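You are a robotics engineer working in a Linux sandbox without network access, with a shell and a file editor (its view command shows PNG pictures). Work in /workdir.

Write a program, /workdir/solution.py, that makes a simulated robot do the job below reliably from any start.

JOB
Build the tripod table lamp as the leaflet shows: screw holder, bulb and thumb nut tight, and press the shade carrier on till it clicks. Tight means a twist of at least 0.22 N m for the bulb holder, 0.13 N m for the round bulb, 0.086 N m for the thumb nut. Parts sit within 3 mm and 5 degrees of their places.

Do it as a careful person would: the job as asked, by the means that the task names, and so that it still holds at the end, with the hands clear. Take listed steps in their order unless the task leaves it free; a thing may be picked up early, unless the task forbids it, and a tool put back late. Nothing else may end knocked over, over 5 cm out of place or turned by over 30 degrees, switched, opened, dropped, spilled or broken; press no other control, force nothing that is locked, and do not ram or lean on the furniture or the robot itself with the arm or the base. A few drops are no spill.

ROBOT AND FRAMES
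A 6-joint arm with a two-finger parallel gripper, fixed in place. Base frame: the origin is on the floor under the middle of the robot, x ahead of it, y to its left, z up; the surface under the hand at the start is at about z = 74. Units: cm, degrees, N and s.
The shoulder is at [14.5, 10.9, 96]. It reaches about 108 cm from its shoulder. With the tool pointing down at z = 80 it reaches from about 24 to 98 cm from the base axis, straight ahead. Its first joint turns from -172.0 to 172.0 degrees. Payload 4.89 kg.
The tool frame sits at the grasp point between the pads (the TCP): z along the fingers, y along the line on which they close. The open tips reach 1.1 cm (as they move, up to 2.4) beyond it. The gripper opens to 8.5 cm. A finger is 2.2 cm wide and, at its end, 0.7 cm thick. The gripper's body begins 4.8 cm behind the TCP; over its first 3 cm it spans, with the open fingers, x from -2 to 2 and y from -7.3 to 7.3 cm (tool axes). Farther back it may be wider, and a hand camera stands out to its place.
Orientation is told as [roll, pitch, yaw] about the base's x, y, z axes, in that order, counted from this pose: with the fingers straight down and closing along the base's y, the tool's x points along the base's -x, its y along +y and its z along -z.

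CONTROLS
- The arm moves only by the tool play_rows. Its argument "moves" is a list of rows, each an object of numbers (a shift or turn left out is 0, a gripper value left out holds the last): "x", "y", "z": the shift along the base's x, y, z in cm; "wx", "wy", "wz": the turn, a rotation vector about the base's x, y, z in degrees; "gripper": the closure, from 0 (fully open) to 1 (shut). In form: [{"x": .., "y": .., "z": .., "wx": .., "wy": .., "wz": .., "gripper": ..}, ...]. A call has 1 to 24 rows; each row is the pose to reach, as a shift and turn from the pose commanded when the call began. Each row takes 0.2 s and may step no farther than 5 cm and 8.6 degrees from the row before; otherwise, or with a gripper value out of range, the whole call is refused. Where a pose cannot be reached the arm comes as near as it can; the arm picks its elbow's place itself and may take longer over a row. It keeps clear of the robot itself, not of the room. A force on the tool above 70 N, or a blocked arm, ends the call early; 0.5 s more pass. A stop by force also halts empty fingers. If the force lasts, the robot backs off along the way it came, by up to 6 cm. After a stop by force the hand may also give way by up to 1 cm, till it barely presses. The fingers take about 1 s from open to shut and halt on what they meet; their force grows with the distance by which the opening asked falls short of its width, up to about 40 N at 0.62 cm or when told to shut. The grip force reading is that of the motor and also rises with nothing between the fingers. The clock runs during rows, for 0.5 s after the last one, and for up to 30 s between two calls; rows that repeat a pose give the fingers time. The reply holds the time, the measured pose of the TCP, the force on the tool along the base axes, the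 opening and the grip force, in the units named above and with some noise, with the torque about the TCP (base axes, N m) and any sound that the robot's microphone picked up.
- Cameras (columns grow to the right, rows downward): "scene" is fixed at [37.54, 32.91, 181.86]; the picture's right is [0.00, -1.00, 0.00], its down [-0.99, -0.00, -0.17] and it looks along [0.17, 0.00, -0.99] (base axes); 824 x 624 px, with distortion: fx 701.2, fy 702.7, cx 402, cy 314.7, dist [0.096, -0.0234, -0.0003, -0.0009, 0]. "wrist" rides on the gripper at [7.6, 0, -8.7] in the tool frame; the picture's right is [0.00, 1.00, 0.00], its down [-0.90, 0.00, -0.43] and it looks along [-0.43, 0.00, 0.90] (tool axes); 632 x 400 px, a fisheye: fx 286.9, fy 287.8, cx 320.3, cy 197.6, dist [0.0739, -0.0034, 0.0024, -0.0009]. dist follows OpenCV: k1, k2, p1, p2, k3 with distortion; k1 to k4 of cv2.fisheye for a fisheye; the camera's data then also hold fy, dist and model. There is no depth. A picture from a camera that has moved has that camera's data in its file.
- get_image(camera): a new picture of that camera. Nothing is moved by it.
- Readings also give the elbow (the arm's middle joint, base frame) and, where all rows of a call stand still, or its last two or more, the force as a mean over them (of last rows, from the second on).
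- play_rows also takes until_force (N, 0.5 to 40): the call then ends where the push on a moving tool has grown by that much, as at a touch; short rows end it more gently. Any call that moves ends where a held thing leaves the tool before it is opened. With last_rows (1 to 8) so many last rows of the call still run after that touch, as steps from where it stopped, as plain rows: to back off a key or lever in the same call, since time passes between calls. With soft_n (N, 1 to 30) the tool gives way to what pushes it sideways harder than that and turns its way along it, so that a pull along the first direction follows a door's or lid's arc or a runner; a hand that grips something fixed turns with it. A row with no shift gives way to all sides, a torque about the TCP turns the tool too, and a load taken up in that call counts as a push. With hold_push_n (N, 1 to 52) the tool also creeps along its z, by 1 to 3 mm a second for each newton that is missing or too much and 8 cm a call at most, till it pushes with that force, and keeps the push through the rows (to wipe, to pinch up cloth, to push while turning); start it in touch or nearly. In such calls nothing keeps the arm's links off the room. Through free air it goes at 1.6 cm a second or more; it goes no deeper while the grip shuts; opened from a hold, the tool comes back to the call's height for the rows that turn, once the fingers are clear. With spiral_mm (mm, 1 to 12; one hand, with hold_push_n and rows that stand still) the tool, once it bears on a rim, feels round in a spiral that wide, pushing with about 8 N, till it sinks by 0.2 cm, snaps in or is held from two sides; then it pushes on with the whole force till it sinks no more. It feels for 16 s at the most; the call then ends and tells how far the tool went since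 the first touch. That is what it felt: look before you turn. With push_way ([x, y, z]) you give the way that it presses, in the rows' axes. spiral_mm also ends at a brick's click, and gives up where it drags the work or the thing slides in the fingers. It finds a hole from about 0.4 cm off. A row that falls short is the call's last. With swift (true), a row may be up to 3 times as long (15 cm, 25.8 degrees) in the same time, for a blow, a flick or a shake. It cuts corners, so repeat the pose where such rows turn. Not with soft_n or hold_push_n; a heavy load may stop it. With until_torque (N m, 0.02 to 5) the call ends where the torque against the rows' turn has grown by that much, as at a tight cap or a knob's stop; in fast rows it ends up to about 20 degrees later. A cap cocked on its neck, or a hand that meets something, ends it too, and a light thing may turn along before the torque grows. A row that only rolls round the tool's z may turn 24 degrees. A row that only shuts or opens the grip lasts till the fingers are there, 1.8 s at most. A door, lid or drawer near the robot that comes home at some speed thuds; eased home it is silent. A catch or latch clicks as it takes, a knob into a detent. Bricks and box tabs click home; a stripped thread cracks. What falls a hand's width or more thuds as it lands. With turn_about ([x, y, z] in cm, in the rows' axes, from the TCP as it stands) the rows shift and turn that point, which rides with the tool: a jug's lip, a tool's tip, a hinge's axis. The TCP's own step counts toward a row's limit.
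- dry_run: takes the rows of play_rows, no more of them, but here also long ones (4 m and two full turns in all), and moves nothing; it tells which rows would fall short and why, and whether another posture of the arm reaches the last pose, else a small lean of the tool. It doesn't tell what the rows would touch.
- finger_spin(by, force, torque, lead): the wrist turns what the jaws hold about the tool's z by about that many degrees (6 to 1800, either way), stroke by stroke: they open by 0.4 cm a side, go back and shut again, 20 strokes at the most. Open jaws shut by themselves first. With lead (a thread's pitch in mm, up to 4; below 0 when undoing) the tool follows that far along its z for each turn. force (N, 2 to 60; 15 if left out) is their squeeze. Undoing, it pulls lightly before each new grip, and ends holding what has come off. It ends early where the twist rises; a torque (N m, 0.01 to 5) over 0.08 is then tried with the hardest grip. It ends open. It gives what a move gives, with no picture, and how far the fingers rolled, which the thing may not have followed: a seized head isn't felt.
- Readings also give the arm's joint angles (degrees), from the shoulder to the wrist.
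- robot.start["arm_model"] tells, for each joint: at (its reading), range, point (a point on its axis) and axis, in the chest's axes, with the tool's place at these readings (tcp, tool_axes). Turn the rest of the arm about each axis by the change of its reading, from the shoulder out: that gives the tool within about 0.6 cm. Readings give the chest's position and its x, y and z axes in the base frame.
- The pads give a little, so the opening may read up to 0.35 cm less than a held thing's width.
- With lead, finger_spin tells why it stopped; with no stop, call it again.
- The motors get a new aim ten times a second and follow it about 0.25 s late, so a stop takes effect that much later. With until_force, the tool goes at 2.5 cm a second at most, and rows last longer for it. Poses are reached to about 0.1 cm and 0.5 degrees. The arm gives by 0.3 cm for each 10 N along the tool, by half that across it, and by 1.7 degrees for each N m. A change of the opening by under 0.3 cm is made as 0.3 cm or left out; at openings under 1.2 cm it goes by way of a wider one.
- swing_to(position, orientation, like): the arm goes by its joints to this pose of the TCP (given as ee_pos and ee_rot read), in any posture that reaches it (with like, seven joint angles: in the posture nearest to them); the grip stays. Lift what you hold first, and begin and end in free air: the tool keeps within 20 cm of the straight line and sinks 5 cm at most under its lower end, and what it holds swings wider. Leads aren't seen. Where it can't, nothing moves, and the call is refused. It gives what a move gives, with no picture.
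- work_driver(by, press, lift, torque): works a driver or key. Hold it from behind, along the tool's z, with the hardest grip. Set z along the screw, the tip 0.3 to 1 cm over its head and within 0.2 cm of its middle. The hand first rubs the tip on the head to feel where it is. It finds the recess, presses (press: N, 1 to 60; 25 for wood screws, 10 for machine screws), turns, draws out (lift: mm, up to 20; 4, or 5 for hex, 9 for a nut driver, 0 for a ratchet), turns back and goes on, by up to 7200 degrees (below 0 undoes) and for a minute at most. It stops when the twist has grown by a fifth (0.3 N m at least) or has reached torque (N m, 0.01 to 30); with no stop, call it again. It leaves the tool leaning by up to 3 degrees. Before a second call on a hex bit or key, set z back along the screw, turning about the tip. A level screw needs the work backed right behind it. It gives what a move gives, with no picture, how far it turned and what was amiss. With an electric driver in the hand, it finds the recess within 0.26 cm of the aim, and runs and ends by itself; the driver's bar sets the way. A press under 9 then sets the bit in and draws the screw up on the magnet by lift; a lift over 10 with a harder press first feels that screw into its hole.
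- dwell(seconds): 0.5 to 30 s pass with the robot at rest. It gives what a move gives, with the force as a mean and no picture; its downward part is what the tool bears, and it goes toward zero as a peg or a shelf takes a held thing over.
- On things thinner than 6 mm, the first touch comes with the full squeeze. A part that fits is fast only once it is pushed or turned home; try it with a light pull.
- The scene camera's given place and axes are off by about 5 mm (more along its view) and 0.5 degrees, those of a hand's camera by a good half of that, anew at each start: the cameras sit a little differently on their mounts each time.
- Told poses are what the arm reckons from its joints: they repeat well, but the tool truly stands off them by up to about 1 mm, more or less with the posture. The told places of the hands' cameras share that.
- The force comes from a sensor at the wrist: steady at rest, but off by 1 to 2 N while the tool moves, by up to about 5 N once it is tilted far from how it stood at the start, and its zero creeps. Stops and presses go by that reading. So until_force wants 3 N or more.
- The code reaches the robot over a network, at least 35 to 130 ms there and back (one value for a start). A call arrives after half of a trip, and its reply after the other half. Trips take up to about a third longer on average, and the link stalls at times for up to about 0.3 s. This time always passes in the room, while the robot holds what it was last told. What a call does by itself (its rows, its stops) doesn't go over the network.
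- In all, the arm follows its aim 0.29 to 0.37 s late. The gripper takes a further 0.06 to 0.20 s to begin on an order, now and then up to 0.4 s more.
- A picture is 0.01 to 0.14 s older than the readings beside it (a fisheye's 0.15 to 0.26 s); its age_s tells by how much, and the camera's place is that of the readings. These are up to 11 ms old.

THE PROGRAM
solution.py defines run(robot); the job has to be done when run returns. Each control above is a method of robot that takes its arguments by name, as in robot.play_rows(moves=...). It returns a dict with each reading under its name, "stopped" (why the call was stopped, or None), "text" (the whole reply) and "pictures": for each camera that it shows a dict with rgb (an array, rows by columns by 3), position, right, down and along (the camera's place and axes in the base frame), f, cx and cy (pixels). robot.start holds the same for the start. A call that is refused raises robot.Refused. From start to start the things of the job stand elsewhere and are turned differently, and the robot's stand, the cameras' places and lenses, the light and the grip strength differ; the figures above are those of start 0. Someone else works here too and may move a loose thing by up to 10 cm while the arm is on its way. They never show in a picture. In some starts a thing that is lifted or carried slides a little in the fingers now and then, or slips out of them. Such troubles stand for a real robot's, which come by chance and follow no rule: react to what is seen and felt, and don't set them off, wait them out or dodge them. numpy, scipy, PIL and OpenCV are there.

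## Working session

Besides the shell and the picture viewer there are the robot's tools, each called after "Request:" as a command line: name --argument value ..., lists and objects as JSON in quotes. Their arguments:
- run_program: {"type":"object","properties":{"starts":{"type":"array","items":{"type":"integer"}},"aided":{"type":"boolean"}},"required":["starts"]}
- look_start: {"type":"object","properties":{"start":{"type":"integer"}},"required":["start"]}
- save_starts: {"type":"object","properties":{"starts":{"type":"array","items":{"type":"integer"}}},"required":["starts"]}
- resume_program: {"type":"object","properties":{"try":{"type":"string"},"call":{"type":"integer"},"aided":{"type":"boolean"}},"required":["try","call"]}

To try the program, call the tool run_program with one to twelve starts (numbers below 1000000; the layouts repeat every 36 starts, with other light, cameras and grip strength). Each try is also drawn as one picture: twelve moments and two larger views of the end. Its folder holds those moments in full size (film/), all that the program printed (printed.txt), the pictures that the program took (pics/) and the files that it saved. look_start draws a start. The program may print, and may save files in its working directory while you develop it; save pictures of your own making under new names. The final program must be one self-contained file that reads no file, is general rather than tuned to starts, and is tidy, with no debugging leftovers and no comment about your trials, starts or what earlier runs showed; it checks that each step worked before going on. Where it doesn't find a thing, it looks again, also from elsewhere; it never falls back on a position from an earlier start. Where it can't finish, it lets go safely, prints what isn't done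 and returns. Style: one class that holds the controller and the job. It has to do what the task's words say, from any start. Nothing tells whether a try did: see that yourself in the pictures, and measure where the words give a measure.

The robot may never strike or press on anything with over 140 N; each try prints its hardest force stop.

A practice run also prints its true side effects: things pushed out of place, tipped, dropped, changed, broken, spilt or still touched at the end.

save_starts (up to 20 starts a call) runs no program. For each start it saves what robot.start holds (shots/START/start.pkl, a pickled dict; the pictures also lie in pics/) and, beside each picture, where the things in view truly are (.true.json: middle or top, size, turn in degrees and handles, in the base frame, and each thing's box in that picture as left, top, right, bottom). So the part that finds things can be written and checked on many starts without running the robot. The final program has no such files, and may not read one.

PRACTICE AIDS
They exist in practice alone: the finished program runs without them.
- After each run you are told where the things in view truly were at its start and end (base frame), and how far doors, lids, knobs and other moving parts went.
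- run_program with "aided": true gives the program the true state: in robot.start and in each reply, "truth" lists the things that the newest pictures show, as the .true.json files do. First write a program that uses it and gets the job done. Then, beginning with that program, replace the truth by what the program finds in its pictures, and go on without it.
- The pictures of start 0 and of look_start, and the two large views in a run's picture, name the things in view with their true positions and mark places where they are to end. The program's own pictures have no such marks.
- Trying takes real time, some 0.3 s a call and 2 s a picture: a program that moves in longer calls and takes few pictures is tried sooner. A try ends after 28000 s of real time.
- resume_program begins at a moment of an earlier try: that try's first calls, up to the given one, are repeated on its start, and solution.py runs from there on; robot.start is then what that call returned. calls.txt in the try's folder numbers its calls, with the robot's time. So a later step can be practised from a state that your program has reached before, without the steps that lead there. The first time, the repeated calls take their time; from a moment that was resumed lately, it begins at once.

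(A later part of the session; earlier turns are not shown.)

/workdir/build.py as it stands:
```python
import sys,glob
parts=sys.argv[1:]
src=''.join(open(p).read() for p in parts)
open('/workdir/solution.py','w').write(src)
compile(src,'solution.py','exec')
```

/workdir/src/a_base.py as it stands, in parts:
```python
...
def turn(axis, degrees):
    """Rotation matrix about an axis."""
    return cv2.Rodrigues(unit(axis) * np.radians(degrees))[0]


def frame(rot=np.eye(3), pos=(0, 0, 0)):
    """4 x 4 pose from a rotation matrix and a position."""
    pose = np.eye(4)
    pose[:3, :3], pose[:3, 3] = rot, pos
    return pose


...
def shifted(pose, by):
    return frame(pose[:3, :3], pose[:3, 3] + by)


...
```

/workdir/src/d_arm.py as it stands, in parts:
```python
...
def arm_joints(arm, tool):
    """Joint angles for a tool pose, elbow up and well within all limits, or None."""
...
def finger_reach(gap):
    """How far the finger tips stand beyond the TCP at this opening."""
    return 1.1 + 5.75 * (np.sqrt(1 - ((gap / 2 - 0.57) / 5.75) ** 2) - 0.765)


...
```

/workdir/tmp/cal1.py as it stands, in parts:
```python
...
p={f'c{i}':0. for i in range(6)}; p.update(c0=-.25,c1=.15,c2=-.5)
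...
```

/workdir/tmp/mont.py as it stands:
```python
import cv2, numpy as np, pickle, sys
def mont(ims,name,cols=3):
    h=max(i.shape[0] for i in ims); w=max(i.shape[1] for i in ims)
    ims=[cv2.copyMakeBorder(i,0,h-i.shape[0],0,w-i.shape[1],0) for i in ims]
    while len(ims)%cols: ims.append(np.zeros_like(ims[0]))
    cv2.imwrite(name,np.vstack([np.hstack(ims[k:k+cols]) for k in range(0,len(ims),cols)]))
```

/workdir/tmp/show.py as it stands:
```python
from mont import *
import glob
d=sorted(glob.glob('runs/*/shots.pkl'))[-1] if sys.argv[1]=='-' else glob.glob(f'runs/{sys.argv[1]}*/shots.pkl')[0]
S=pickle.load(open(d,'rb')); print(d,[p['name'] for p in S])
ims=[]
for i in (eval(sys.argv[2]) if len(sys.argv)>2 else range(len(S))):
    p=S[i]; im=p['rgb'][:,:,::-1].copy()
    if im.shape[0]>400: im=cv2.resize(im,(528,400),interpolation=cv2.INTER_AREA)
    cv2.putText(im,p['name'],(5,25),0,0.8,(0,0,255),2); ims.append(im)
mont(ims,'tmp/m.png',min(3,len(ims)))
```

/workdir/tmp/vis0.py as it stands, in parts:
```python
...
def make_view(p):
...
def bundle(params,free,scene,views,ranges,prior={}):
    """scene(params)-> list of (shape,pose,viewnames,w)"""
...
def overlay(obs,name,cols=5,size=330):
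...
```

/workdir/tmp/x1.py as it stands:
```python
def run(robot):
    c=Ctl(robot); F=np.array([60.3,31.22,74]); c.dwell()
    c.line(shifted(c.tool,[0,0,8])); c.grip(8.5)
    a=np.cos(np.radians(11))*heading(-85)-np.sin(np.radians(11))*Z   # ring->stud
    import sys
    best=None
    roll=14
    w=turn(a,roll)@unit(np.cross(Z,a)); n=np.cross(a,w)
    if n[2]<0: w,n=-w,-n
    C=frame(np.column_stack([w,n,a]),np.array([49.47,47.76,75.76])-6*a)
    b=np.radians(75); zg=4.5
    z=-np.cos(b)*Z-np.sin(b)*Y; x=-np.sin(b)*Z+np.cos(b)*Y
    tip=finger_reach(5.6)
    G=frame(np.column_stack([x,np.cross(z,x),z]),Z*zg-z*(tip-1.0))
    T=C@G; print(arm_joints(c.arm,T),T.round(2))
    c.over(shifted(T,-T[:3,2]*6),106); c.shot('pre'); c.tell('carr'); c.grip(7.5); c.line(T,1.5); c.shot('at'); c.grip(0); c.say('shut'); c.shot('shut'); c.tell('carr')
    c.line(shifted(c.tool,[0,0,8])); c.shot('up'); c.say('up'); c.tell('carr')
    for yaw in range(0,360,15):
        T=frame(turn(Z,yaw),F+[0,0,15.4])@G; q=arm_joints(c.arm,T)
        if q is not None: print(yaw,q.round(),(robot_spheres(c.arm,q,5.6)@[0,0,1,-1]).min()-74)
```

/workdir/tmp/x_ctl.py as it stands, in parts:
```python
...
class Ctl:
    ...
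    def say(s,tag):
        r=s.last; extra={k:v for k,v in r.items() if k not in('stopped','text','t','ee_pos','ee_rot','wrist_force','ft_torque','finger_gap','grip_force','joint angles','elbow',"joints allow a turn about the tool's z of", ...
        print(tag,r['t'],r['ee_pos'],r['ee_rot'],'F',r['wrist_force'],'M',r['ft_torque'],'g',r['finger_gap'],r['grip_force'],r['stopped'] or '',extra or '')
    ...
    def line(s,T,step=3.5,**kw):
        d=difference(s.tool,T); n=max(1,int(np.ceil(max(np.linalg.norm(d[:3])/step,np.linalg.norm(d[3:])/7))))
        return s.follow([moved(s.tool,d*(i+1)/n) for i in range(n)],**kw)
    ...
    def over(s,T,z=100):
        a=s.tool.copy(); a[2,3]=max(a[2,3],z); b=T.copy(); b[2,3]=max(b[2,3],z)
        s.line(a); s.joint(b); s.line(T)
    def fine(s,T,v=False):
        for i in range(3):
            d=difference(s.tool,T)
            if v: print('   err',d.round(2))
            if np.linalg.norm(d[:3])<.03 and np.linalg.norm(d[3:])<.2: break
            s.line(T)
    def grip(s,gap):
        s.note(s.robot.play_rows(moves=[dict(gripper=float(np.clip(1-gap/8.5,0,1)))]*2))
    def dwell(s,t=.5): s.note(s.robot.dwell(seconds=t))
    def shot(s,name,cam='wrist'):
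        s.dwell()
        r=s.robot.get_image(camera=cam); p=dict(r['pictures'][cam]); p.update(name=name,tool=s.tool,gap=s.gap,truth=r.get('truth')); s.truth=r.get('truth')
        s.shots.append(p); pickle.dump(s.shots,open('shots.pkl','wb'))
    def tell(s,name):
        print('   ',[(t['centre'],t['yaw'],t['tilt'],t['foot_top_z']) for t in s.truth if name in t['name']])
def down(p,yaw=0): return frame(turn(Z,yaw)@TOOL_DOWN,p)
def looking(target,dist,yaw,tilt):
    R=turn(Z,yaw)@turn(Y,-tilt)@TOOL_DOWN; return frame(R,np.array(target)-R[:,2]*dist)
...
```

Request:
resume_program --try "012_start0" --call 414 --aided true

```text
start 0: the program ran to its end; ended at 843 s after 19 calls; force stops 0; side effects: tl harp is still touched; picture: runs/016_start0/film.png
truly, at the start (base frame, cm): lamp foot middle [66.3, 32.4, 82.1], turned -66.0 degrees; lamp leg middle [68.3, 17.3, 74.7], turned -88.0 degrees; lamp leg middle [66.9, 6.8, 74.7], turned -90.0 degrees; lamp leg middle [69.1, -4.3, 74.7], turned -98.0 degrees; lamp hub middle [48.6, 31.4, 75.0], turned -42.0 degrees; drum shade middle [77.4, 56.0, 79.3], turned 176.0 degrees; bulb holder middle [41.1, 11.6, 75.8], turned 0.0 degrees; round bulb middle [50.6, 6.4, 75.5], turned 42.0 degrees; shade carrier middle [49.5, 47.7, 75.8], turned 8.0 degrees; thumb nut middle [61.6, 61.4, 75.2], turned 57.0 degrees; block letter middle [53.0, -12.5, 77.4], turned -90.0 degrees; block letter middle [53.0, -20.5, 77.4], turned -90.0 degrees; bulb stand middle [56.0, -4.5, 75.0], turned -90.0 degrees; block letter middle [62.0, -12.5, 77.4], turned -90.0 degrees; block letter middle [53.0, -28.5, 77.4], turned -90.0 degrees; block letter middle [62.0, -20.5, 77.4], turned -90.0 degrees
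truly, at the end (base frame, cm): lamp foot middle [60.3, 31.2, 82.1], turned 174.0 degrees; lamp leg middle [57.2, 29.9, 81.6], turned 24.0 degrees; lamp leg middle [60.7, 34.6, 81.6], turned -94.0 degrees; lamp leg middle [63.0, 29.2, 81.6], turned 144.0 degrees; lamp hub middle [60.2, 31.2, 88.0], turned -42.0 degrees; drum shade middle [77.4, 56.0, 79.3], turned 176.0 degrees; bulb holder middle [60.3, 31.2, 90.8], turned -18.0 degrees; round bulb middle [60.3, 31.2, 94.4], turned 165.0 degrees; shade carrier middle [51.3, 47.9, 83.9], turned 11.0 degrees; thumb nut middle [61.6, 61.4, 75.2], turned 57.0 degrees
[ 30.17755427  38.41466695 116.31734491 179.17062529  73.00094654
 118.38087423] [[-1.400e-01  9.700e-01  2.000e-01  4.915e+01]
 [ 8.900e-01  4.000e-02  4.500e-01  4.877e+01]
 [ 4.300e-01  2.400e-01 -8.700e-01  7.692e+01]
 [ 0.000e+00  0.000e+00  0.000e+00  1.000e+00]]
    [([49.5, 47.7, 75.8], 8.0, 101, [71.3, 80.2])]
shut 838.7 [49.09, 48.74, 76.86] [15.3, 25.6, -81.0] F [-0.1, -1.3, 0.3] M [0.16, 0.01, 0.0] g 0.33 34.9  {'mean force': [-0.91, -1.46, 0.97]}
    [([51.2, 47.9, 75.8], 11.0, 101, [71.0, 80.7])]
up 842.6 [49.1, 48.76, 84.91] [15.3, 25.6, -81.0] F [-0.1, -1.5, -0.1] M [0.18, 0.02, 0.01] g 0.33 34.4  {'mean force': [-0.27, -1.49, -0.45]}
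    [([51.3, 47.9, 83.9], 11.0, 101, [79.1, 88.8])]
0 [ 36.  55.  51.  41. 142. 160.] 12.526731477572554
15 [ 38.  46.  70.  60. 153. 149.] 12.526731477572582
30 [ 40.  38.  89.  95. 162. 123.] 12.52673147757254
45 [ 40.  39. 105. 162. 164.  71.] 12.526731477572582
60 [ 38.  43. 109. 206. 154.  33.] 12.017078406401765
75 [ 35.  42. 116. 226. 137.  17.] 10.63385508369656
90 [ 28.  40. 124. 237. 117.   8.] 10.241746953032816
105 [ 19.  39. 129. 243.  94.   1.] 10.134342630439278
120 [  9.  38. 132. 244.  70.  -6.] 10.187001254157295
135 [  1.  38. 131. 238.  48. -14.] 10.47969072866286
150 [ -4.  37. 128. 223.  29. -28.] 11.533823322125016
165 [ -7.  32. 125. 185.  17. -61.] 12.526731477572554
180 [  -7.   26.  114.  115.   17. -115.] 12.526731477572554
195 [  -5.   32.   96.   75.   25. -145.] 12.526731477572582
210 [  -3.   40.   79.   56.   36. -158.] 12.526731477572554
225 [   0.   48.   64.   43.   46. -165.] 12.526731477572568
240 [   4.   57.   47.   32.   57. -170.] 12.526731477572568
345 [ 33.  64.  33.  27. 131. 167.] 12.526731477572554
```

```bash
cd /workdir && python3 tmp/show.py - 
```

```text
runs/016_start0/shots.pkl ['pre', 'at', 'shut', 'up']
```

View /workdir/tmp/m.png

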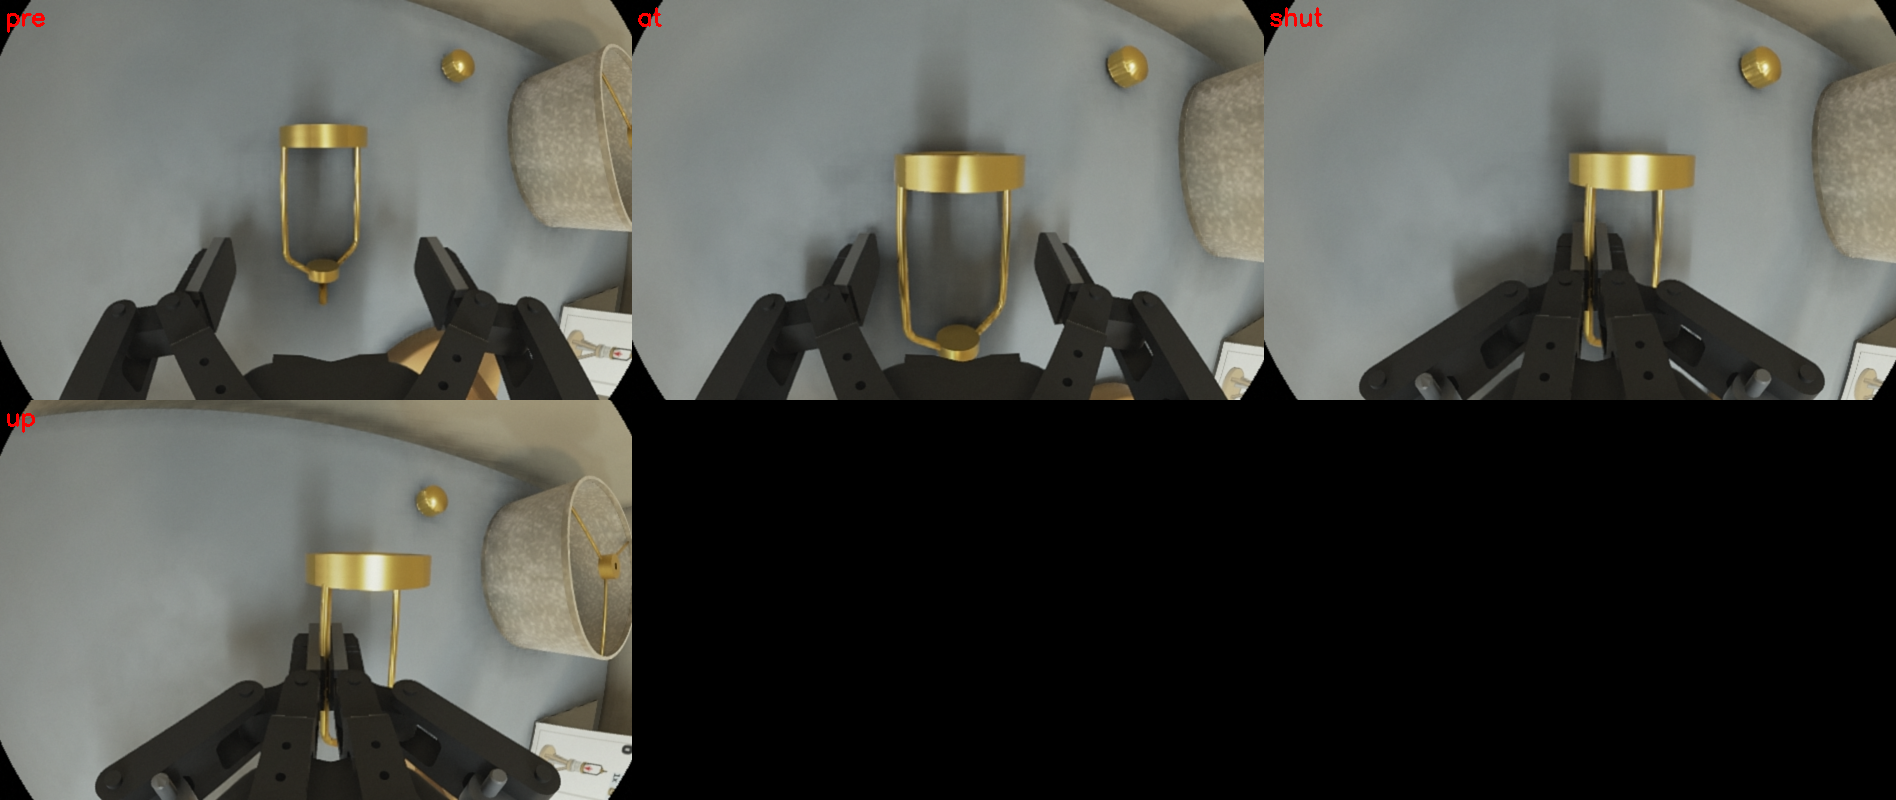

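```bash
cd /workdir && sed -i 's/roll=14/roll=-14/' tmp/x1.py && python3 - <<'E'
s=open('/workdir/tmp/x1.py').read()
s=s[:s.index('    for yaw in range')]+'''
    T=frame(turn(Z,105),F+[0,0,25])@G
    c.over(T,108); c.fine(T); c.shot('above'); c.tell('carr')
    t=[t for t in c.truth if 'carrier' in t['name']][0]; d=F-t['centre']; d[2]=0; c.line(shifted(c.tool,d))
    c.line(shifted(c.tool,[0,0,-5.5]),.5,until_force=5); c.dwell(); c.say('half'); c.shot('half'); c.tell('carr')
    c.line(shifted(c.tool,[0,0,-4.4]),.2,until_force=5); c.dwell(); c.say('down'); c.shot('down'); c.tell('carr')
    c.grip(7.5); c.line(shifted(c.tool,-c.tool[:3,2]*6)); c.shot('rel'); c.tell('carr')
    t=[t for t in c.truth if 'carrier' in t['name']][0]; top=t['foot_top_z'][0]+9.71
    T=down([F[0],F[1],top+.3+finger_reach(1)],0); c.over(shifted(T,[0,0,4]),108); c.grip(1.0); c.shot('top'); c.line(T,1)
    for i in range(14):
        c.line(shifted(c.tool,[0,0,-.15])); c.say('press')
        if c.last.get('heard') or c.force[2]>40: break
    c.shot('pressed'); c.tell('carr'); c.line(shifted(c.tool,[0,0,4])); c.shot('off'); c.tell('carr')
'''
open('/workdir/tmp/x1.py','w').write(s)
E
python3 build.py src/a_base.py src/d_arm.py tmp/x_ctl.py tmp/x1.py
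```

```text
(no output)
```

Request:
resume_program --try "012_start0" --call 414 --aided true

```text
start 0: the program ran to its end; ended at 904 s after 64 calls; force stops 0; side effects: none; picture: runs/017_start0/film.png
truly, at the start (base frame, cm): lamp foot middle [66.3, 32.4, 82.1], turned -66.0 degrees; lamp leg middle [68.3, 17.3, 74.7], turned -88.0 degrees; lamp leg middle [66.9, 6.8, 74.7], turned -90.0 degrees; lamp leg middle [69.1, -4.3, 74.7], turned -98.0 degrees; lamp hub middle [48.6, 31.4, 75.0], turned -42.0 degrees; drum shade middle [77.4, 56.0, 79.3], turned 176.0 degrees; bulb holder middle [41.1, 11.6, 75.8], turned 0.0 degrees; round bulb middle [50.6, 6.4, 75.5], turned 42.0 degrees; shade carrier middle [49.5, 47.7, 75.8], turned 8.0 degrees; thumb nut middle [61.6, 61.4, 75.2], turned 57.0 degrees; block letter middle [53.0, -12.5, 77.4], turned -90.0 degrees; block letter middle [53.0, -20.5, 77.4], turned -90.0 degrees; bulb stand middle [56.0, -4.5, 75.0], turned -90.0 degrees; block letter middle [62.0, -12.5, 77.4], turned -90.0 degrees; block letter middle [53.0, -28.5, 77.4], turned -90.0 degrees; block letter middle [62.0, -20.5, 77.4], turned -90.0 degrees
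truly, at the end (base frame, cm): lamp foot middle [60.3, 31.2, 82.1], turned 174.0 degrees; lamp leg middle [57.2, 29.9, 81.6], turned 24.0 degrees; lamp leg middle [60.7, 34.6, 81.6], turned -94.0 degrees; lamp hub middle [60.2, 31.2, 88.0], turned -42.0 degrees; drum shade middle [77.4, 56.0, 79.3], turned 176.0 degrees; bulb holder middle [60.3, 31.2, 90.8], turned -18.0 degrees; round bulb middle [60.3, 31.2, 94.4], turned 165.0 degrees; shade carrier middle [60.3, 31.2, 95.4], turned 105.0 degrees; thumb nut middle [61.6, 61.4, 75.2], turned 57.0 degrees; lamp leaflet middle [89.6, 16.3, 87.3], turned -91.0 degrees
5.49 39.2  {'mean force': [0.41, -1.62, 2.48]}
    [([49.4, 47.7, 75.7], 8.0, 101, [71.3, 80.1])]
up 842.5 [49.53, 48.8, 84.92] [-15.3, 25.4, -89.3] F [0.2, -1.4, 0.2] M [0.14, 0.03, -0.07] g 5.49 39.0  {'mean force': [0.2, -1.31, 0.16]}
    [([49.4, 47.7, 83.6], 8.0, 101, [79.3, 88.0])]
    [([60.4, 31.2, 105.0], 105.0, 1, [99.0, 111.1])]
half 863.3 [59.25, 31.01, 98.22] [0.4, -75.2, 14.3] F [0.6, -1.5, -1.1] M [0.06, -0.06, 0.28] g 5.49 39.3  {'mean force': [0.89, -1.53, -1.38]}
    [([60.3, 31.3, 99.5], 105.0, 1, [93.5, 105.5])]
  stop 868.9 [59.25, 30.98, 95.03] [0.3, -75.2, 14.4] F [1.1, -1.8, -0.7] M [0.08, -0.03, 0.33] g 5.49 39.4 stopped in row 19: the force on the tool changed by as much as was asked; the commanded pose now lies on the row's line, as far along as the tool got {'stopped in row 19': "the force on the tool changed by as much as was asked; the commanded pose now lies on the row's line, as far along as the tool got"}
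down 870.0 [59.25, 30.98, 95.04] [0.3, -75.2, 14.4] F [1.3, -1.9, -0.8] M [0.07, -0.04, 0.31] g 5.49 39.2  {'mean force': [1.41, -1.77, -0.86]}
    [([60.3, 31.2, 96.3], 105.0, 0, [90.3, 102.3])]
    [([60.3, 31.2, 96.3], 105.0, 0, [90.3, 102.3])]
press 888.0 [60.29, 31.2, 102.58] [0.1, 0.1, -0.1] F [0.2, -0.8, -0.5] M [0.14, 0.05, -0.05] g 0.96 0.0  
press 889.2 [60.28, 31.22, 102.48] [0.0, 0.1, -0.1] F [0.0, -0.8, 1.0] M [0.09, 0.02, -0.04] g 0.96 0.4  
press 890.4 [60.29, 31.2, 102.42] [0.0, 0.1, -0.1] F [0.3, -1.0, 3.0] M [0.09, 0.09, -0.03] g 0.96 0.4  
press 891.6 [60.31, 31.19, 102.33] [0.0, 0.0, -0.1] F [-0.2, -1.2, 4.5] M [0.11, 0.01, -0.04] g 0.96 0.3  
press 892.8 [60.34, 31.18, 102.3] [0.0, 0.0, -0.1] F [-0.3, -0.9, 5.3] M [0.06, 0.0, -0.05] g 0.96 0.2  
press 894.0 [60.36, 31.16, 102.17] [0.1, -0.2, -0.1] F [-1.0, -0.8, 7.7] M [0.09, -0.07, -0.03] g 0.96 0.2  
press 895.1 [60.32, 31.17, 102.13] [0.1, -0.3, -0.1] F [-0.2, -0.8, 9.5] M [0.04, 0.01, -0.03] g 0.96 0.1  
press 896.3 [60.36, 31.17, 102.11] [0.1, -0.3, -0.1] F [-0.5, -1.0, 11.6] M [0.07, 0.01, -0.02] g 0.96 0.2  
press 897.5 [60.33, 31.17, 102.07] [0.1, -0.3, -0.1] F [-0.7, -0.9, 13.7] M [0.05, -0.02, -0.04] g 0.96 0.2  
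press 898.7 [60.32, 31.17, 102.0] [0.1, -0.4, -0.1] F [-0.7, -1.3, 15.6] M [0.08, 0.0, -0.02] g 0.96 0.2  
press 899.9 [60.3, 31.17, 101.61] [0.0, -0.3, -0.1] F [1.1, -0.9, 10.8] M [0.03, 0.02, -0.04] g 0.96 0.1  {'heard': 'snap'}
    [([60.3, 31.2, 95.4], 105.0, 0, [89.4, 101.4])]
    [([60.3, 31.2, 95.4], 105.0, 0, [89.4, 101.4])]
```

```bash
cd /workdir && python3 tmp/show.py - "range(2,11)"; head -22 runs/017*/printed.txt | cut -c1-200
```

```text
runs/017_start0/shots.pkl ['pre', 'at', 'shut', 'up', 'above', 'half', 'down', 'rel', 'top', 'pressed', 'off']
[ 25.58358676  39.36479653 100.8133298  135.80596663  60.82913919
 109.94934825] [[-2.000e-02  9.600e-01 -2.700e-01  4.961e+01]
 [ 9.000e-01  1.300e-01  4.100e-01  4.882e+01]
 [ 4.300e-01 -2.400e-01 -8.700e-01  7.692e+01]
 [ 0.000e+00  0.000e+00  0.000e+00  1.000e+00]]
    [([49.5, 47.7, 75.8], 8.0, 101, [71.3, 80.2])]
shut 838.6 [49.57, 48.82, 77.02] [-15.4, 25.4, -89.3] F [0.5, -1.7, 3.6] M [0.16, 0.1, -0.04] g 5.49 39.2  {'mean force': [0.41, -1.62, 2.48]}
    [([49.4, 47.7, 75.7], 8.0, 101, [71.3, 80.1])]
up 842.5 [49.53, 48.8, 84.92] [-15.3, 25.4, -89.3] F [0.2, -1.4, 0.2] M [0.14, 0.03, -0.07] g 5.49 39.0  {'mean force': [0.2, -1.31, 0.16]}
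    [([49.4, 47.7, 83.6], 8.0, 101, [79.3, 88.0])]
    [([60.4, 31.2, 105.0], 105.0, 1, [99.0, 111.1])]
half 863.3 [59.25, 31.01, 98.22] [0.4, -75.2, 14.3] F [0.6, -1.5, -1.1] M [0.06, -0.06, 0.28] g 5.49 39.3  {'mean force': [0.89, -1.53, -1.38]}
    [([60.3, 31.3, 99.5], 105.0, 1, [93.5, 105.5])]
  stop 868.9 [59.25, 30.98, 95.03] [0.3, -75.2, 14.4] F [1.1, -1.8, -0.7] M [0.08, -0.03, 0.33] g 5.49 39.4 stopped in row 19: the force on the tool changed by as much as was asked; the commanded pose
down 870.0 [59.25, 30.98, 95.04] [0.3, -75.2, 14.4] F [1.3, -1.9, -0.8] M [0.07, -0.04, 0.31] g 5.49 39.2  {'mean force': [1.41, -1.77, -0.86]}
    [([60.3, 31.2, 96.3], 105.0, 0, [90.3, 102.3])]
    [([60.3, 31.2, 96.3], 105.0, 0, [90.3, 102.3])]
press 888.0 [60.29, 31.2, 102.58] [0.1, 0.1, -0.1] F [0.2, -0.8, -0.5] M [0.14, 0.05, -0.05] g 0.96 0.0  
press 889.2 [60.28, 31.22, 102.48] [0.0, 0.1, -0.1] F [0.0, -0.8, 1.0] M [0.09, 0.02, -0.04] g 0.96 0.4  
press 890.4 [60.29, 31.2, 102.42] [0.0, 0.1, -0.1] F [0.3, -1.0, 3.0] M [0.09, 0.09, -0.03] g 0.96 0.4  
press 891.6 [60.31, 31.19, 102.33] [0.0, 0.0, -0.1] F [-0.2, -1.2, 4.5] M [0.11, 0.01, -0.04] g 0.96 0.3  
press 892.8 [60.34, 31.18, 102.3] [0.0, 0.0, -0.1] F [-0.3, -0.9, 5.3] M [0.06, 0.0, -0.05] g 0.96 0.2  
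```

View /workdir/tmp/m.png

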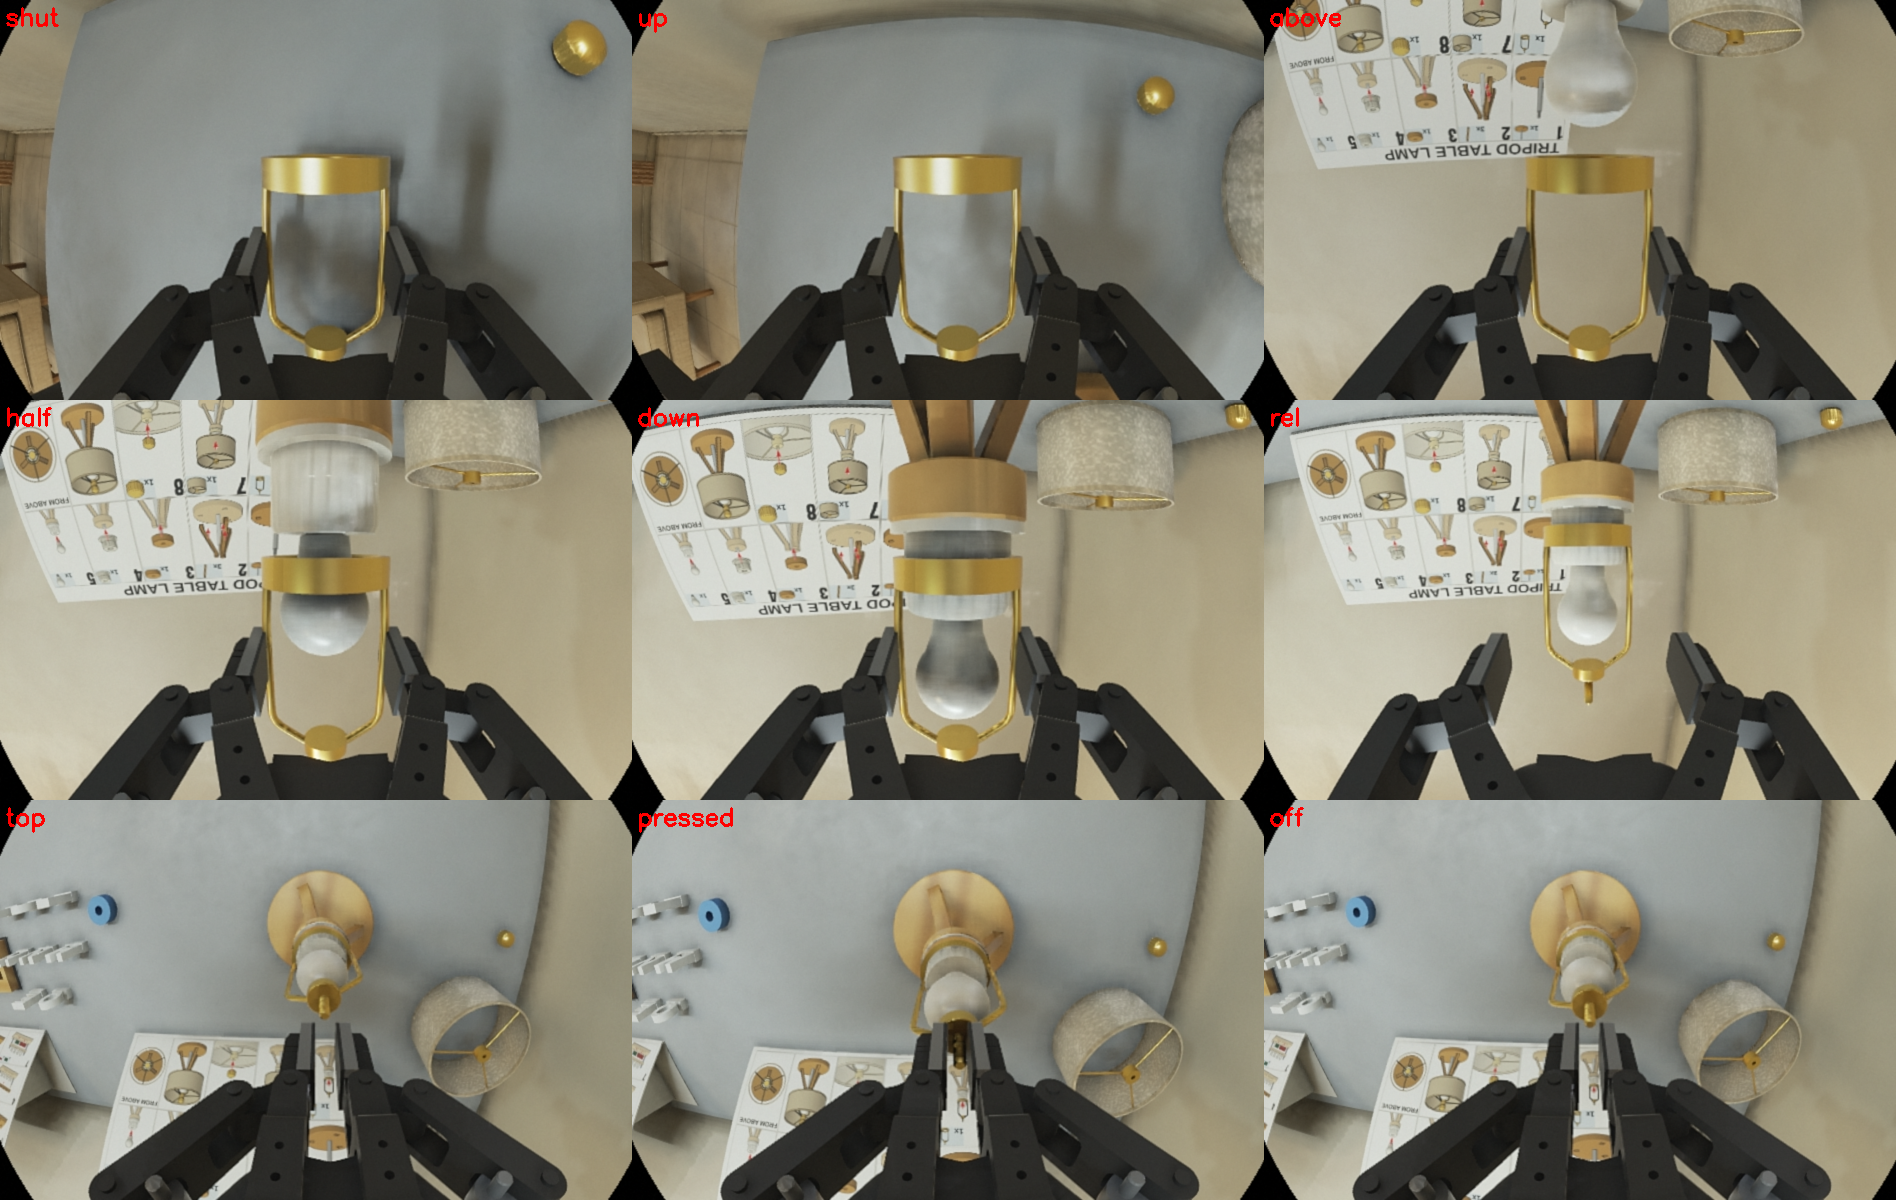

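```bash
cd /workdir
tail -3 runs/017*/calls.txt; cp tmp/x1.py tmp/x1_carrier.py; cat > tmp/x1.py <<'E'
def run(robot):
    c=Ctl(robot); F=np.array([60.3,31.22,74]); c.dwell()
    c.line(shifted(c.tool,[0,0,3])); c.grip(8.5)
    S=np.array([77.4,56.0,84.6])
    for i,(yaw,tilt,d) in enumerate([(36,25,6),(36,55,7),(0,40,6),(70,40,7)]):
        T=looking(S,d,yaw,tilt); q=arm_joints(c.arm,T); print(q)
        if q is None: continue
        c.over(T,108 if i==0 else 93); c.shot('shade%d'%i)
    N=np.array([61.6,61.4,75.2])
    c.line(shifted(c.tool,[-15,-10,5]))
    for i,(yaw,tilt,d) in enumerate([(36,0,4),(36,40,4),(70,40,4)]):
        T=looking(N,d,yaw,tilt); q=arm_joints(c.arm,T); print(q)
        c.over(T,85); c.shot('nut%d'%i)
E
python3 build.py src/a_base.py src/d_arm.py tmp/x_ctl.py tmp/x1.py
```

```text
476 902.4 s play_rows
477 903.5 s dwell
478 903.6 s get_image
```

Request:
resume_program --try "017_start0" --call 477 --aided true

```text
start 0: the program ran to its end; ended at 956 s after 39 calls; force stops 0; side effects: tl hub is still touched; tl holder is still touched; picture: runs/018_start0/film.png
truly, at the start (base frame, cm): lamp foot middle [66.3, 32.4, 82.1], turned -66.0 degrees; lamp leg middle [68.3, 17.3, 74.7], turned -88.0 degrees; lamp leg middle [66.9, 6.8, 74.7], turned -90.0 degrees; lamp leg middle [69.1, -4.3, 74.7], turned -98.0 degrees; lamp hub middle [48.6, 31.4, 75.0], turned -42.0 degrees; drum shade middle [77.4, 56.0, 79.3], turned 176.0 degrees; bulb holder middle [41.1, 11.6, 75.8], turned 0.0 degrees; round bulb middle [50.6, 6.4, 75.5], turned 42.0 degrees; shade carrier middle [49.5, 47.7, 75.8], turned 8.0 degrees; thumb nut middle [61.6, 61.4, 75.2], turned 57.0 degrees; block letter middle [53.0, -12.5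, 77.4], turned -90.0 degrees; block letter middle [53.0, -20.5, 77.4], turned -90.0 degrees; bulb stand middle [56.0, -4.5, 75.0], turned -90.0 degrees; block letter middle [62.0, -12.5, 77.4], turned -90.0 degrees; block letter middle [53.0, -28.5, 77.4], turned -90.0 degrees; block letter middle [62.0, -20.5, 77.4], turned -90.0 degrees
truly, at the end (base frame, cm): lamp foot middle [61.9, 31.7, 83.4], turned 174.0 degrees; lamp leg middle [58.8, 30.3, 83.5], turned 25.0 degrees; lamp leg middle [62.2, 35.1, 82.6], turned -93.0 degrees; lamp leg middle [64.6, 29.8, 82.4], turned 144.0 degrees; lamp hub middle [63.1, 32.1, 89.1], turned -40.0 degrees; drum shade middle [77.4, 56.0, 79.3], turned 176.0 degrees; bulb holder middle [63.5, 32.2, 91.9], turned -16.0 degrees; round bulb middle [64.2, 32.4, 95.5], turned 166.0 degrees; shade carrier middle [64.3, 32.5, 96.4], turned 104.0 degrees; thumb nut middle [61.6, 61.4, 75.2], turned 57.0 degrees
[ 28.55876168  48.92092576  65.4106313  139.14645831  86.86246221
  -6.75081397]
[ 27.07478448  49.17454439  89.51995249 193.365872    82.69867884
  -5.14721522]
  stop 917.6 [75.69, 54.35, 92.82] [0.2, -35.8, 35.7] F [-0.4, -0.9, -0.4] M [0.13, -0.08, 0.02] g 8.52 0.1 stopped in row 4: the arm was blocked (forearm on something outside); the commanded pose is now the measured one {'the forearm leant on something, up to 22 N': '', 'stops so far': 1, 'stopped in row 4': 'the arm was blocked (forearm on something outside); the commanded pose is now the measured one'}
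  stop 918.6 [75.8, 54.34, 93.91] [0.0, -38.4, 35.9] F [-0.6, -1.1, -0.7] M [0.15, -0.11, 0.03] g 8.52 0.1 stopped in row 3: the arm was blocked (forearm on something outside); the commanded pose is now the measured one {'the forearm leant on something, up to 66 N': '', 'hardest press of base, trunk or arm so far': '61 N', 'stops so far': 2, 'stopped in row 3': 'the arm was blocked (forearm on something outside); the commanded pose is now the measured one'}
[ 37.02863067  51.64651129  69.37347175 154.83741516 112.77390653
  30.02173931]
  stop 925.2 [74.35, 56.43, 95.26] [1.0, -41.3, -0.8] F [0.7, -0.8, -1.2] M [0.09, -0.06, 0.09] g 8.52 0.1 stopped in row 3: the arm was blocked (forearm on something outside); the commanded pose is now the measured one {'the forearm leant on something, up to 73 N': '', 'hardest press of base, trunk or arm so far': '71 N', 'stops so far': 3, 'stopped in row 3': 'the arm was blocked (forearm on something outside); the commanded pose is now the measured one'}
[ 19.56125912  47.44815698  74.86153795 150.43085413  60.29375831
 -42.83866741]
  stop 932.9 [75.85, 52.52, 93.89] [-1.4, -40.7, 70.9] F [-0.8, -1.4, -0.1] M [0.18, -0.06, -0.02] g 8.52 0.1 stopped in row 2: the arm was blocked (forearm on something outside); the commanded pose is now the measured one {'the forearm leant on something, up to 73 N': '', 'hardest press of base, trunk or arm so far': '71 N', 'stops so far': 4, 'stopped in row 2': 'the arm was blocked (forearm on something outside); the commanded pose is now the measured one'}
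[ 38.52840743  57.30262241  56.07878171 113.38140412  90.
   2.52840743]
[ 39.24750309  51.77087742  92.74097319 184.46651496  92.08679857
   2.48883257]
[ 30.28357233  51.07439137  91.96577132 175.88034992  65.7490594
 -32.47077742]
```

```bash
cd /workdir && python3 tmp/show.py - 
```

```text
runs/018_start0/shots.pkl ['shade0', 'shade1', 'shade2', 'shade3', 'nut0', 'nut1', 'nut2']
```

View /workdir/tmp/m.png

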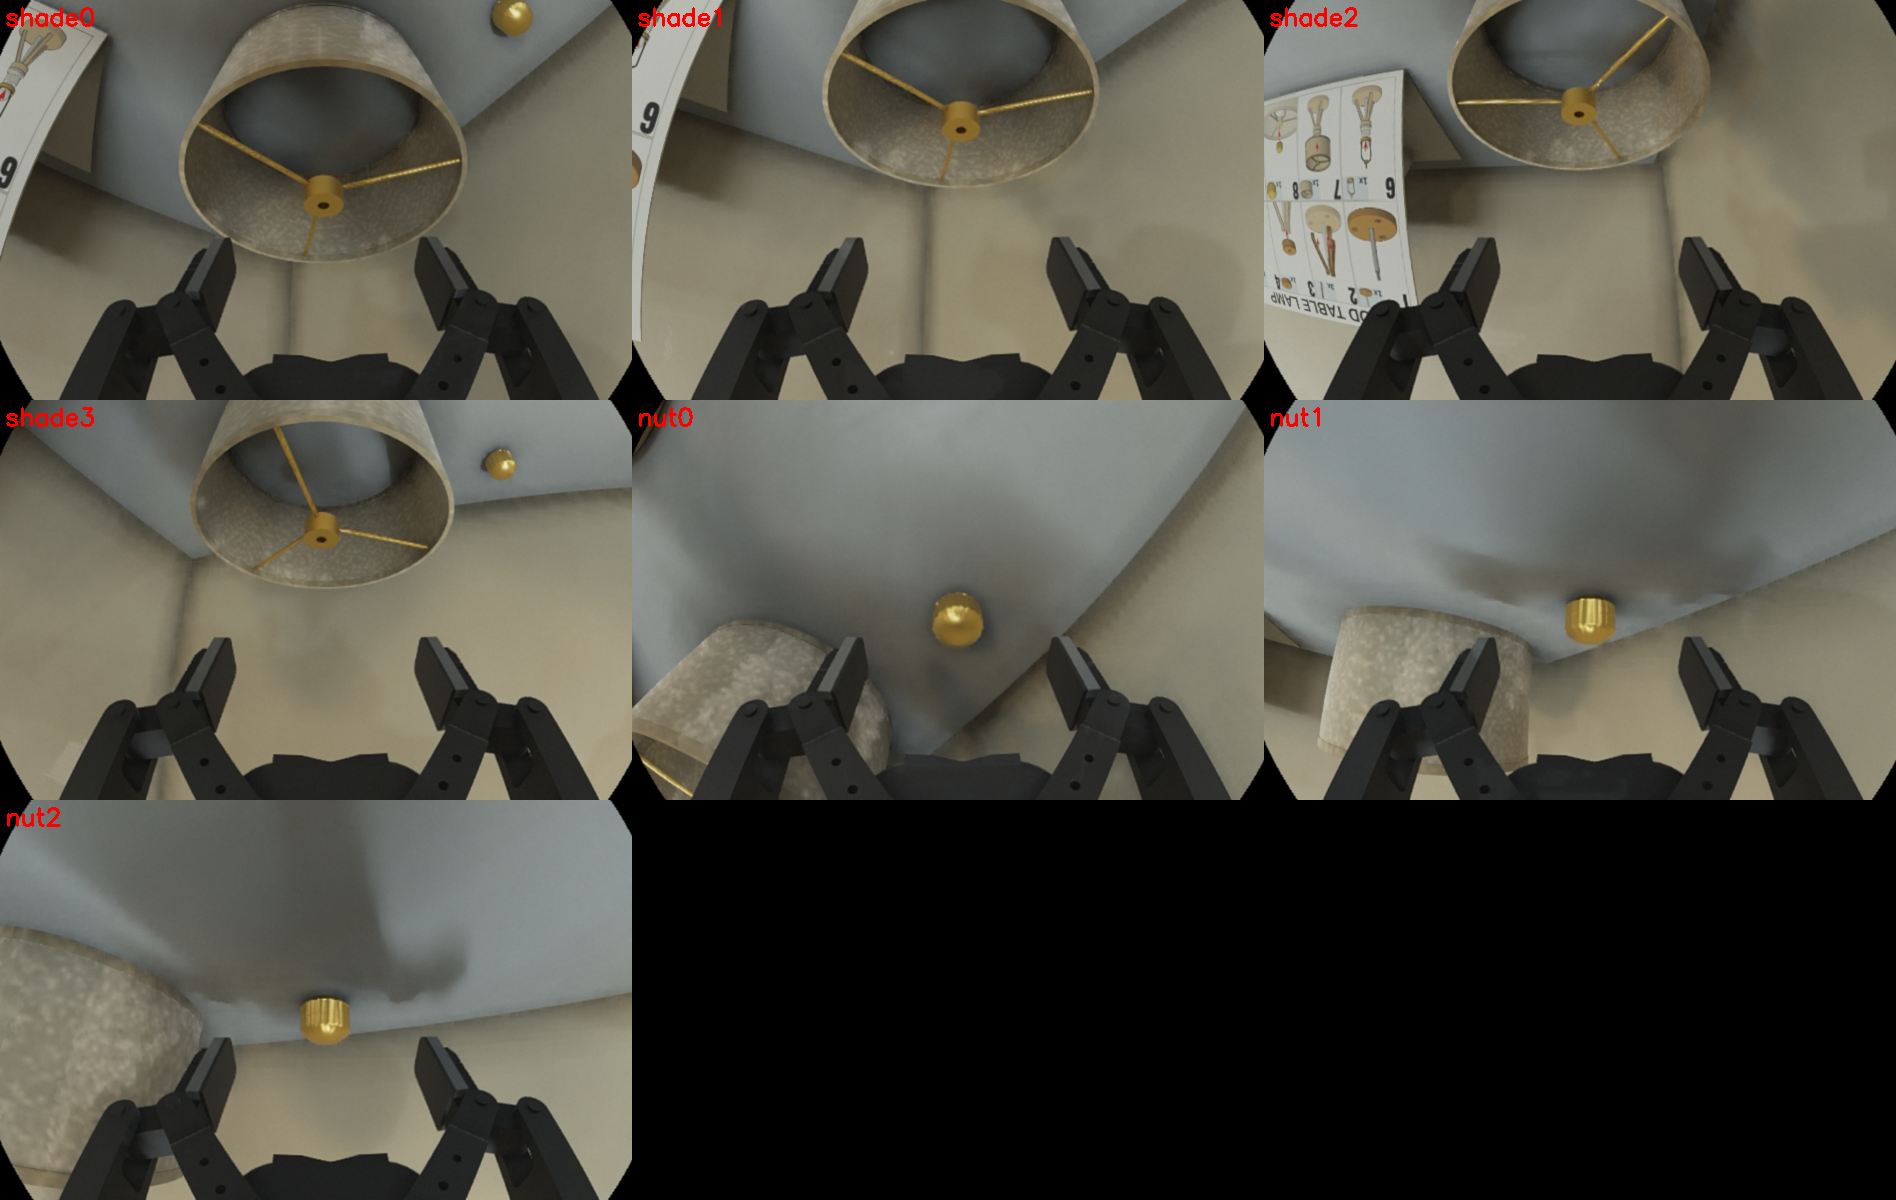

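```bash
cd /workdir && cat > tmp/cal3.py <<'E'
from vis0 import *
import cal1
V=cal1.V; p=pickle.load(open('tmp/p1.pkl','rb'))
for s in pickle.load(open('runs/018_start0/shots.pkl','rb')): s['name']='b'+s['name']; V[s['name']]=make_view(s)
print({k:round(v,2) for k,v in p.items()})
q={k:v for k,v in p.items() if k in ['c%d'%i for i in range(6)]}
q.update(sx=77.4,sy=56.,sa=28.,R=8.82,H=10.1,Ri=8.6,br=1.16,b0=9.2,b1=10.6,hr=.31,wz=9.4,wo=9.6,ww=.13,nx=61.6,ny=61.4,nr=1.32,nh=1.6,n2=1.1,nt=2.4,n3=.6,z2=2.,z3=2.3)
def scene(p):
    sh=[('lathe',[(p['R'],0.3),(p['R'],p['H'])],[(p['R'],p['H'])],p['R']-.2)]
    boss=[('lathe',[(p['br'],p['b0']),(p['br'],p['b1'])],[(p['br'],p['b0']),(p['br'],p['b1']),(p['hr'],p['b1'])])]
    boss+=[('wire',turn(Z,a)@[1.5,0,p['wz']],turn(Z,a)@[8,0,p['wo']],p['ww']) for a in (0,120,240)]
    sp=frame(turn(Z,p['sa']),[p['sx'],p['sy'],74])
    nut=[('lathe',[(p['nr'],0),(p['nr'],p['nh']),(p['n2'],p['z2']),(p['n3'],p['z3']),(0,p['nt'])],[(p['nr'],0)])]
    N=['shade']+['bshade%d'%i for i in range(4)]
    return [(sh,sp,N,[1,.5]),(boss,sp,N,[.4,1]),(nut,frame(pos=[p['nx'],p['ny'],74]),['nut','nut2','bnut0','bnut1','bnut2'],[.2,1])]
best=[]
for a in (20,28,36,44):
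    q['sa']=a; r=dict(q); bundle(r,'sx sy sa wz wo nx ny'.split(),scene,V,[10,8,8,6,6,5,5,4])
q=r
obs=bundle(q,'sx sy sa wz wo nx ny R H br b0 b1 hr ww nr n2 n3 nt'.split(),scene,V,[5,4,4,3,3,3,2,2,2])
overlay(obs,'tmp/m.png')
E
python3 tmp/cal3.py
```

```text
{'c0': np.float64(-0.27), 'c1': np.float64(0.16), 'c2': np.float64(-0.78), 'c3': np.float64(0.06), 'c4': np.float64(0.26), 'c5': np.float64(0.06), 'fx': np.float64(66.26), 'fy': np.float64(32.47), 'fa': np.float64(23.3), 'fh': np.float64(2.28), 'fr': np.float64(7.49), 'sr': np.float64(5.79), 'sw': np.float64(1.57), 'sv': np.float64(1.97), 'hx': np.float64(48.61), 'hy': np.float64(31.5), 'hr': np.float64(2.87), 'hh': np.float64(2.0), 'hi': np.float64(0.51), 'sx': np.float64(56.0), 'sy': np.float64(-4.37), 'str': np.float64(2.4), 'sth': np.float64(1.94), 'sti': np.float64(0.8), 'tz': 74.0, 'l1x': np.float64(68.3), 'l1y': np.float64(17.46), 'l1a': np.float64(-88.25), 'l2x': np.float64(59.21), 'l2y': np.float64(1.4), 'l2a': np.float64(-89.79), 'l3x': np.float64(69.06), 'l3y': np.float64(-4.17), 'l3a': np.float64(-97.64), 'lh': np.float64(6.59), 'lo': np.float64(1.98), 'lw': np.float64(0.66), 'lt': np.float64(0.6), 'k1': np.float64(4.84), 'k2': np.float64(4.92), 'k3': np.float64(4.91), 'k4': np.float64(4.9), 'df': 0.0, 'dk': 0.0, 'dcx': 0.0, 'dcy': 0.0, 'rr': np.float64(0.68), 'rh': np.float64(14.2), 'tr': np.float64(0.49), 'th': np.float64(16.17), 'ox': np.float64(41.04), 'oy': np.float64(11.65), 'ofr': np.float64(2.8), 'ofh': np.float64(0.38), 'obr': np.float64(2.22), 'oh': np.float64(3.51), 'oi': np.float64(0.74), 'nx': np.float64(61.5), 'ny': np.float64(61.54), 'nr': np.float64(1.32), 'nh': np.float64(1.76), 'nr2': np.float64(0.66), 'nh2': np.float64(2.26), 'dx': np.float64(77.34), 'dy': np.float64(56.06), 'dr': np.float64(8.79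), 'dh': np.float64(10.12), 'br': np.float64(1.16), 'bh': np.float64(10.6), 'bi': np.float64(0.31), 'di': np.float64(8.5)}
n 2063 med 0.508
sx=77.372(0.00) sy=56.081(0.00) sa=25.811(0.05) wz=9.502(0.02) wo=9.477(0.01) nx=61.551(0.01) ny=61.543(0.01)
n 2063 med 0.507
sx=77.372(0.00) sy=56.081(0.00) sa=25.809(0.05) wz=9.502(0.02) wo=9.479(0.01) nx=61.551(0.01) ny=61.543(0.01)
n 2063 med 0.507
sx=77.372(0.00) sy=56.080(0.00) sa=25.816(0.05) wz=9.503(0.02) wo=9.477(0.01) nx=61.551(0.01) ny=61.543(0.01)
n 2063 med 0.508
sx=77.372(0.00) sy=56.080(0.00) sa=25.810(0.05) wz=9.503(0.02) wo=9.478(0.01) nx=61.551(0.01) ny=61.543(0.01)
n 2039 med 0.244
sx=77.394(0.01) sy=56.091(0.00) sa=25.784(0.05) wz=9.484(0.01) wo=9.504(0.01) nx=61.548(0.01) ny=61.543(0.01) R=8.832(0.01) H=10.023(0.01) br=1.176(0.01) b0=9.136(0.02) b1=10.584(0.01) hr=0.312(0.01) ww=0.170(0.00) nr=1.331(0.01) n2=1.147(0.03) n3=0.534(0.07) nt=2.400(0.71)
```

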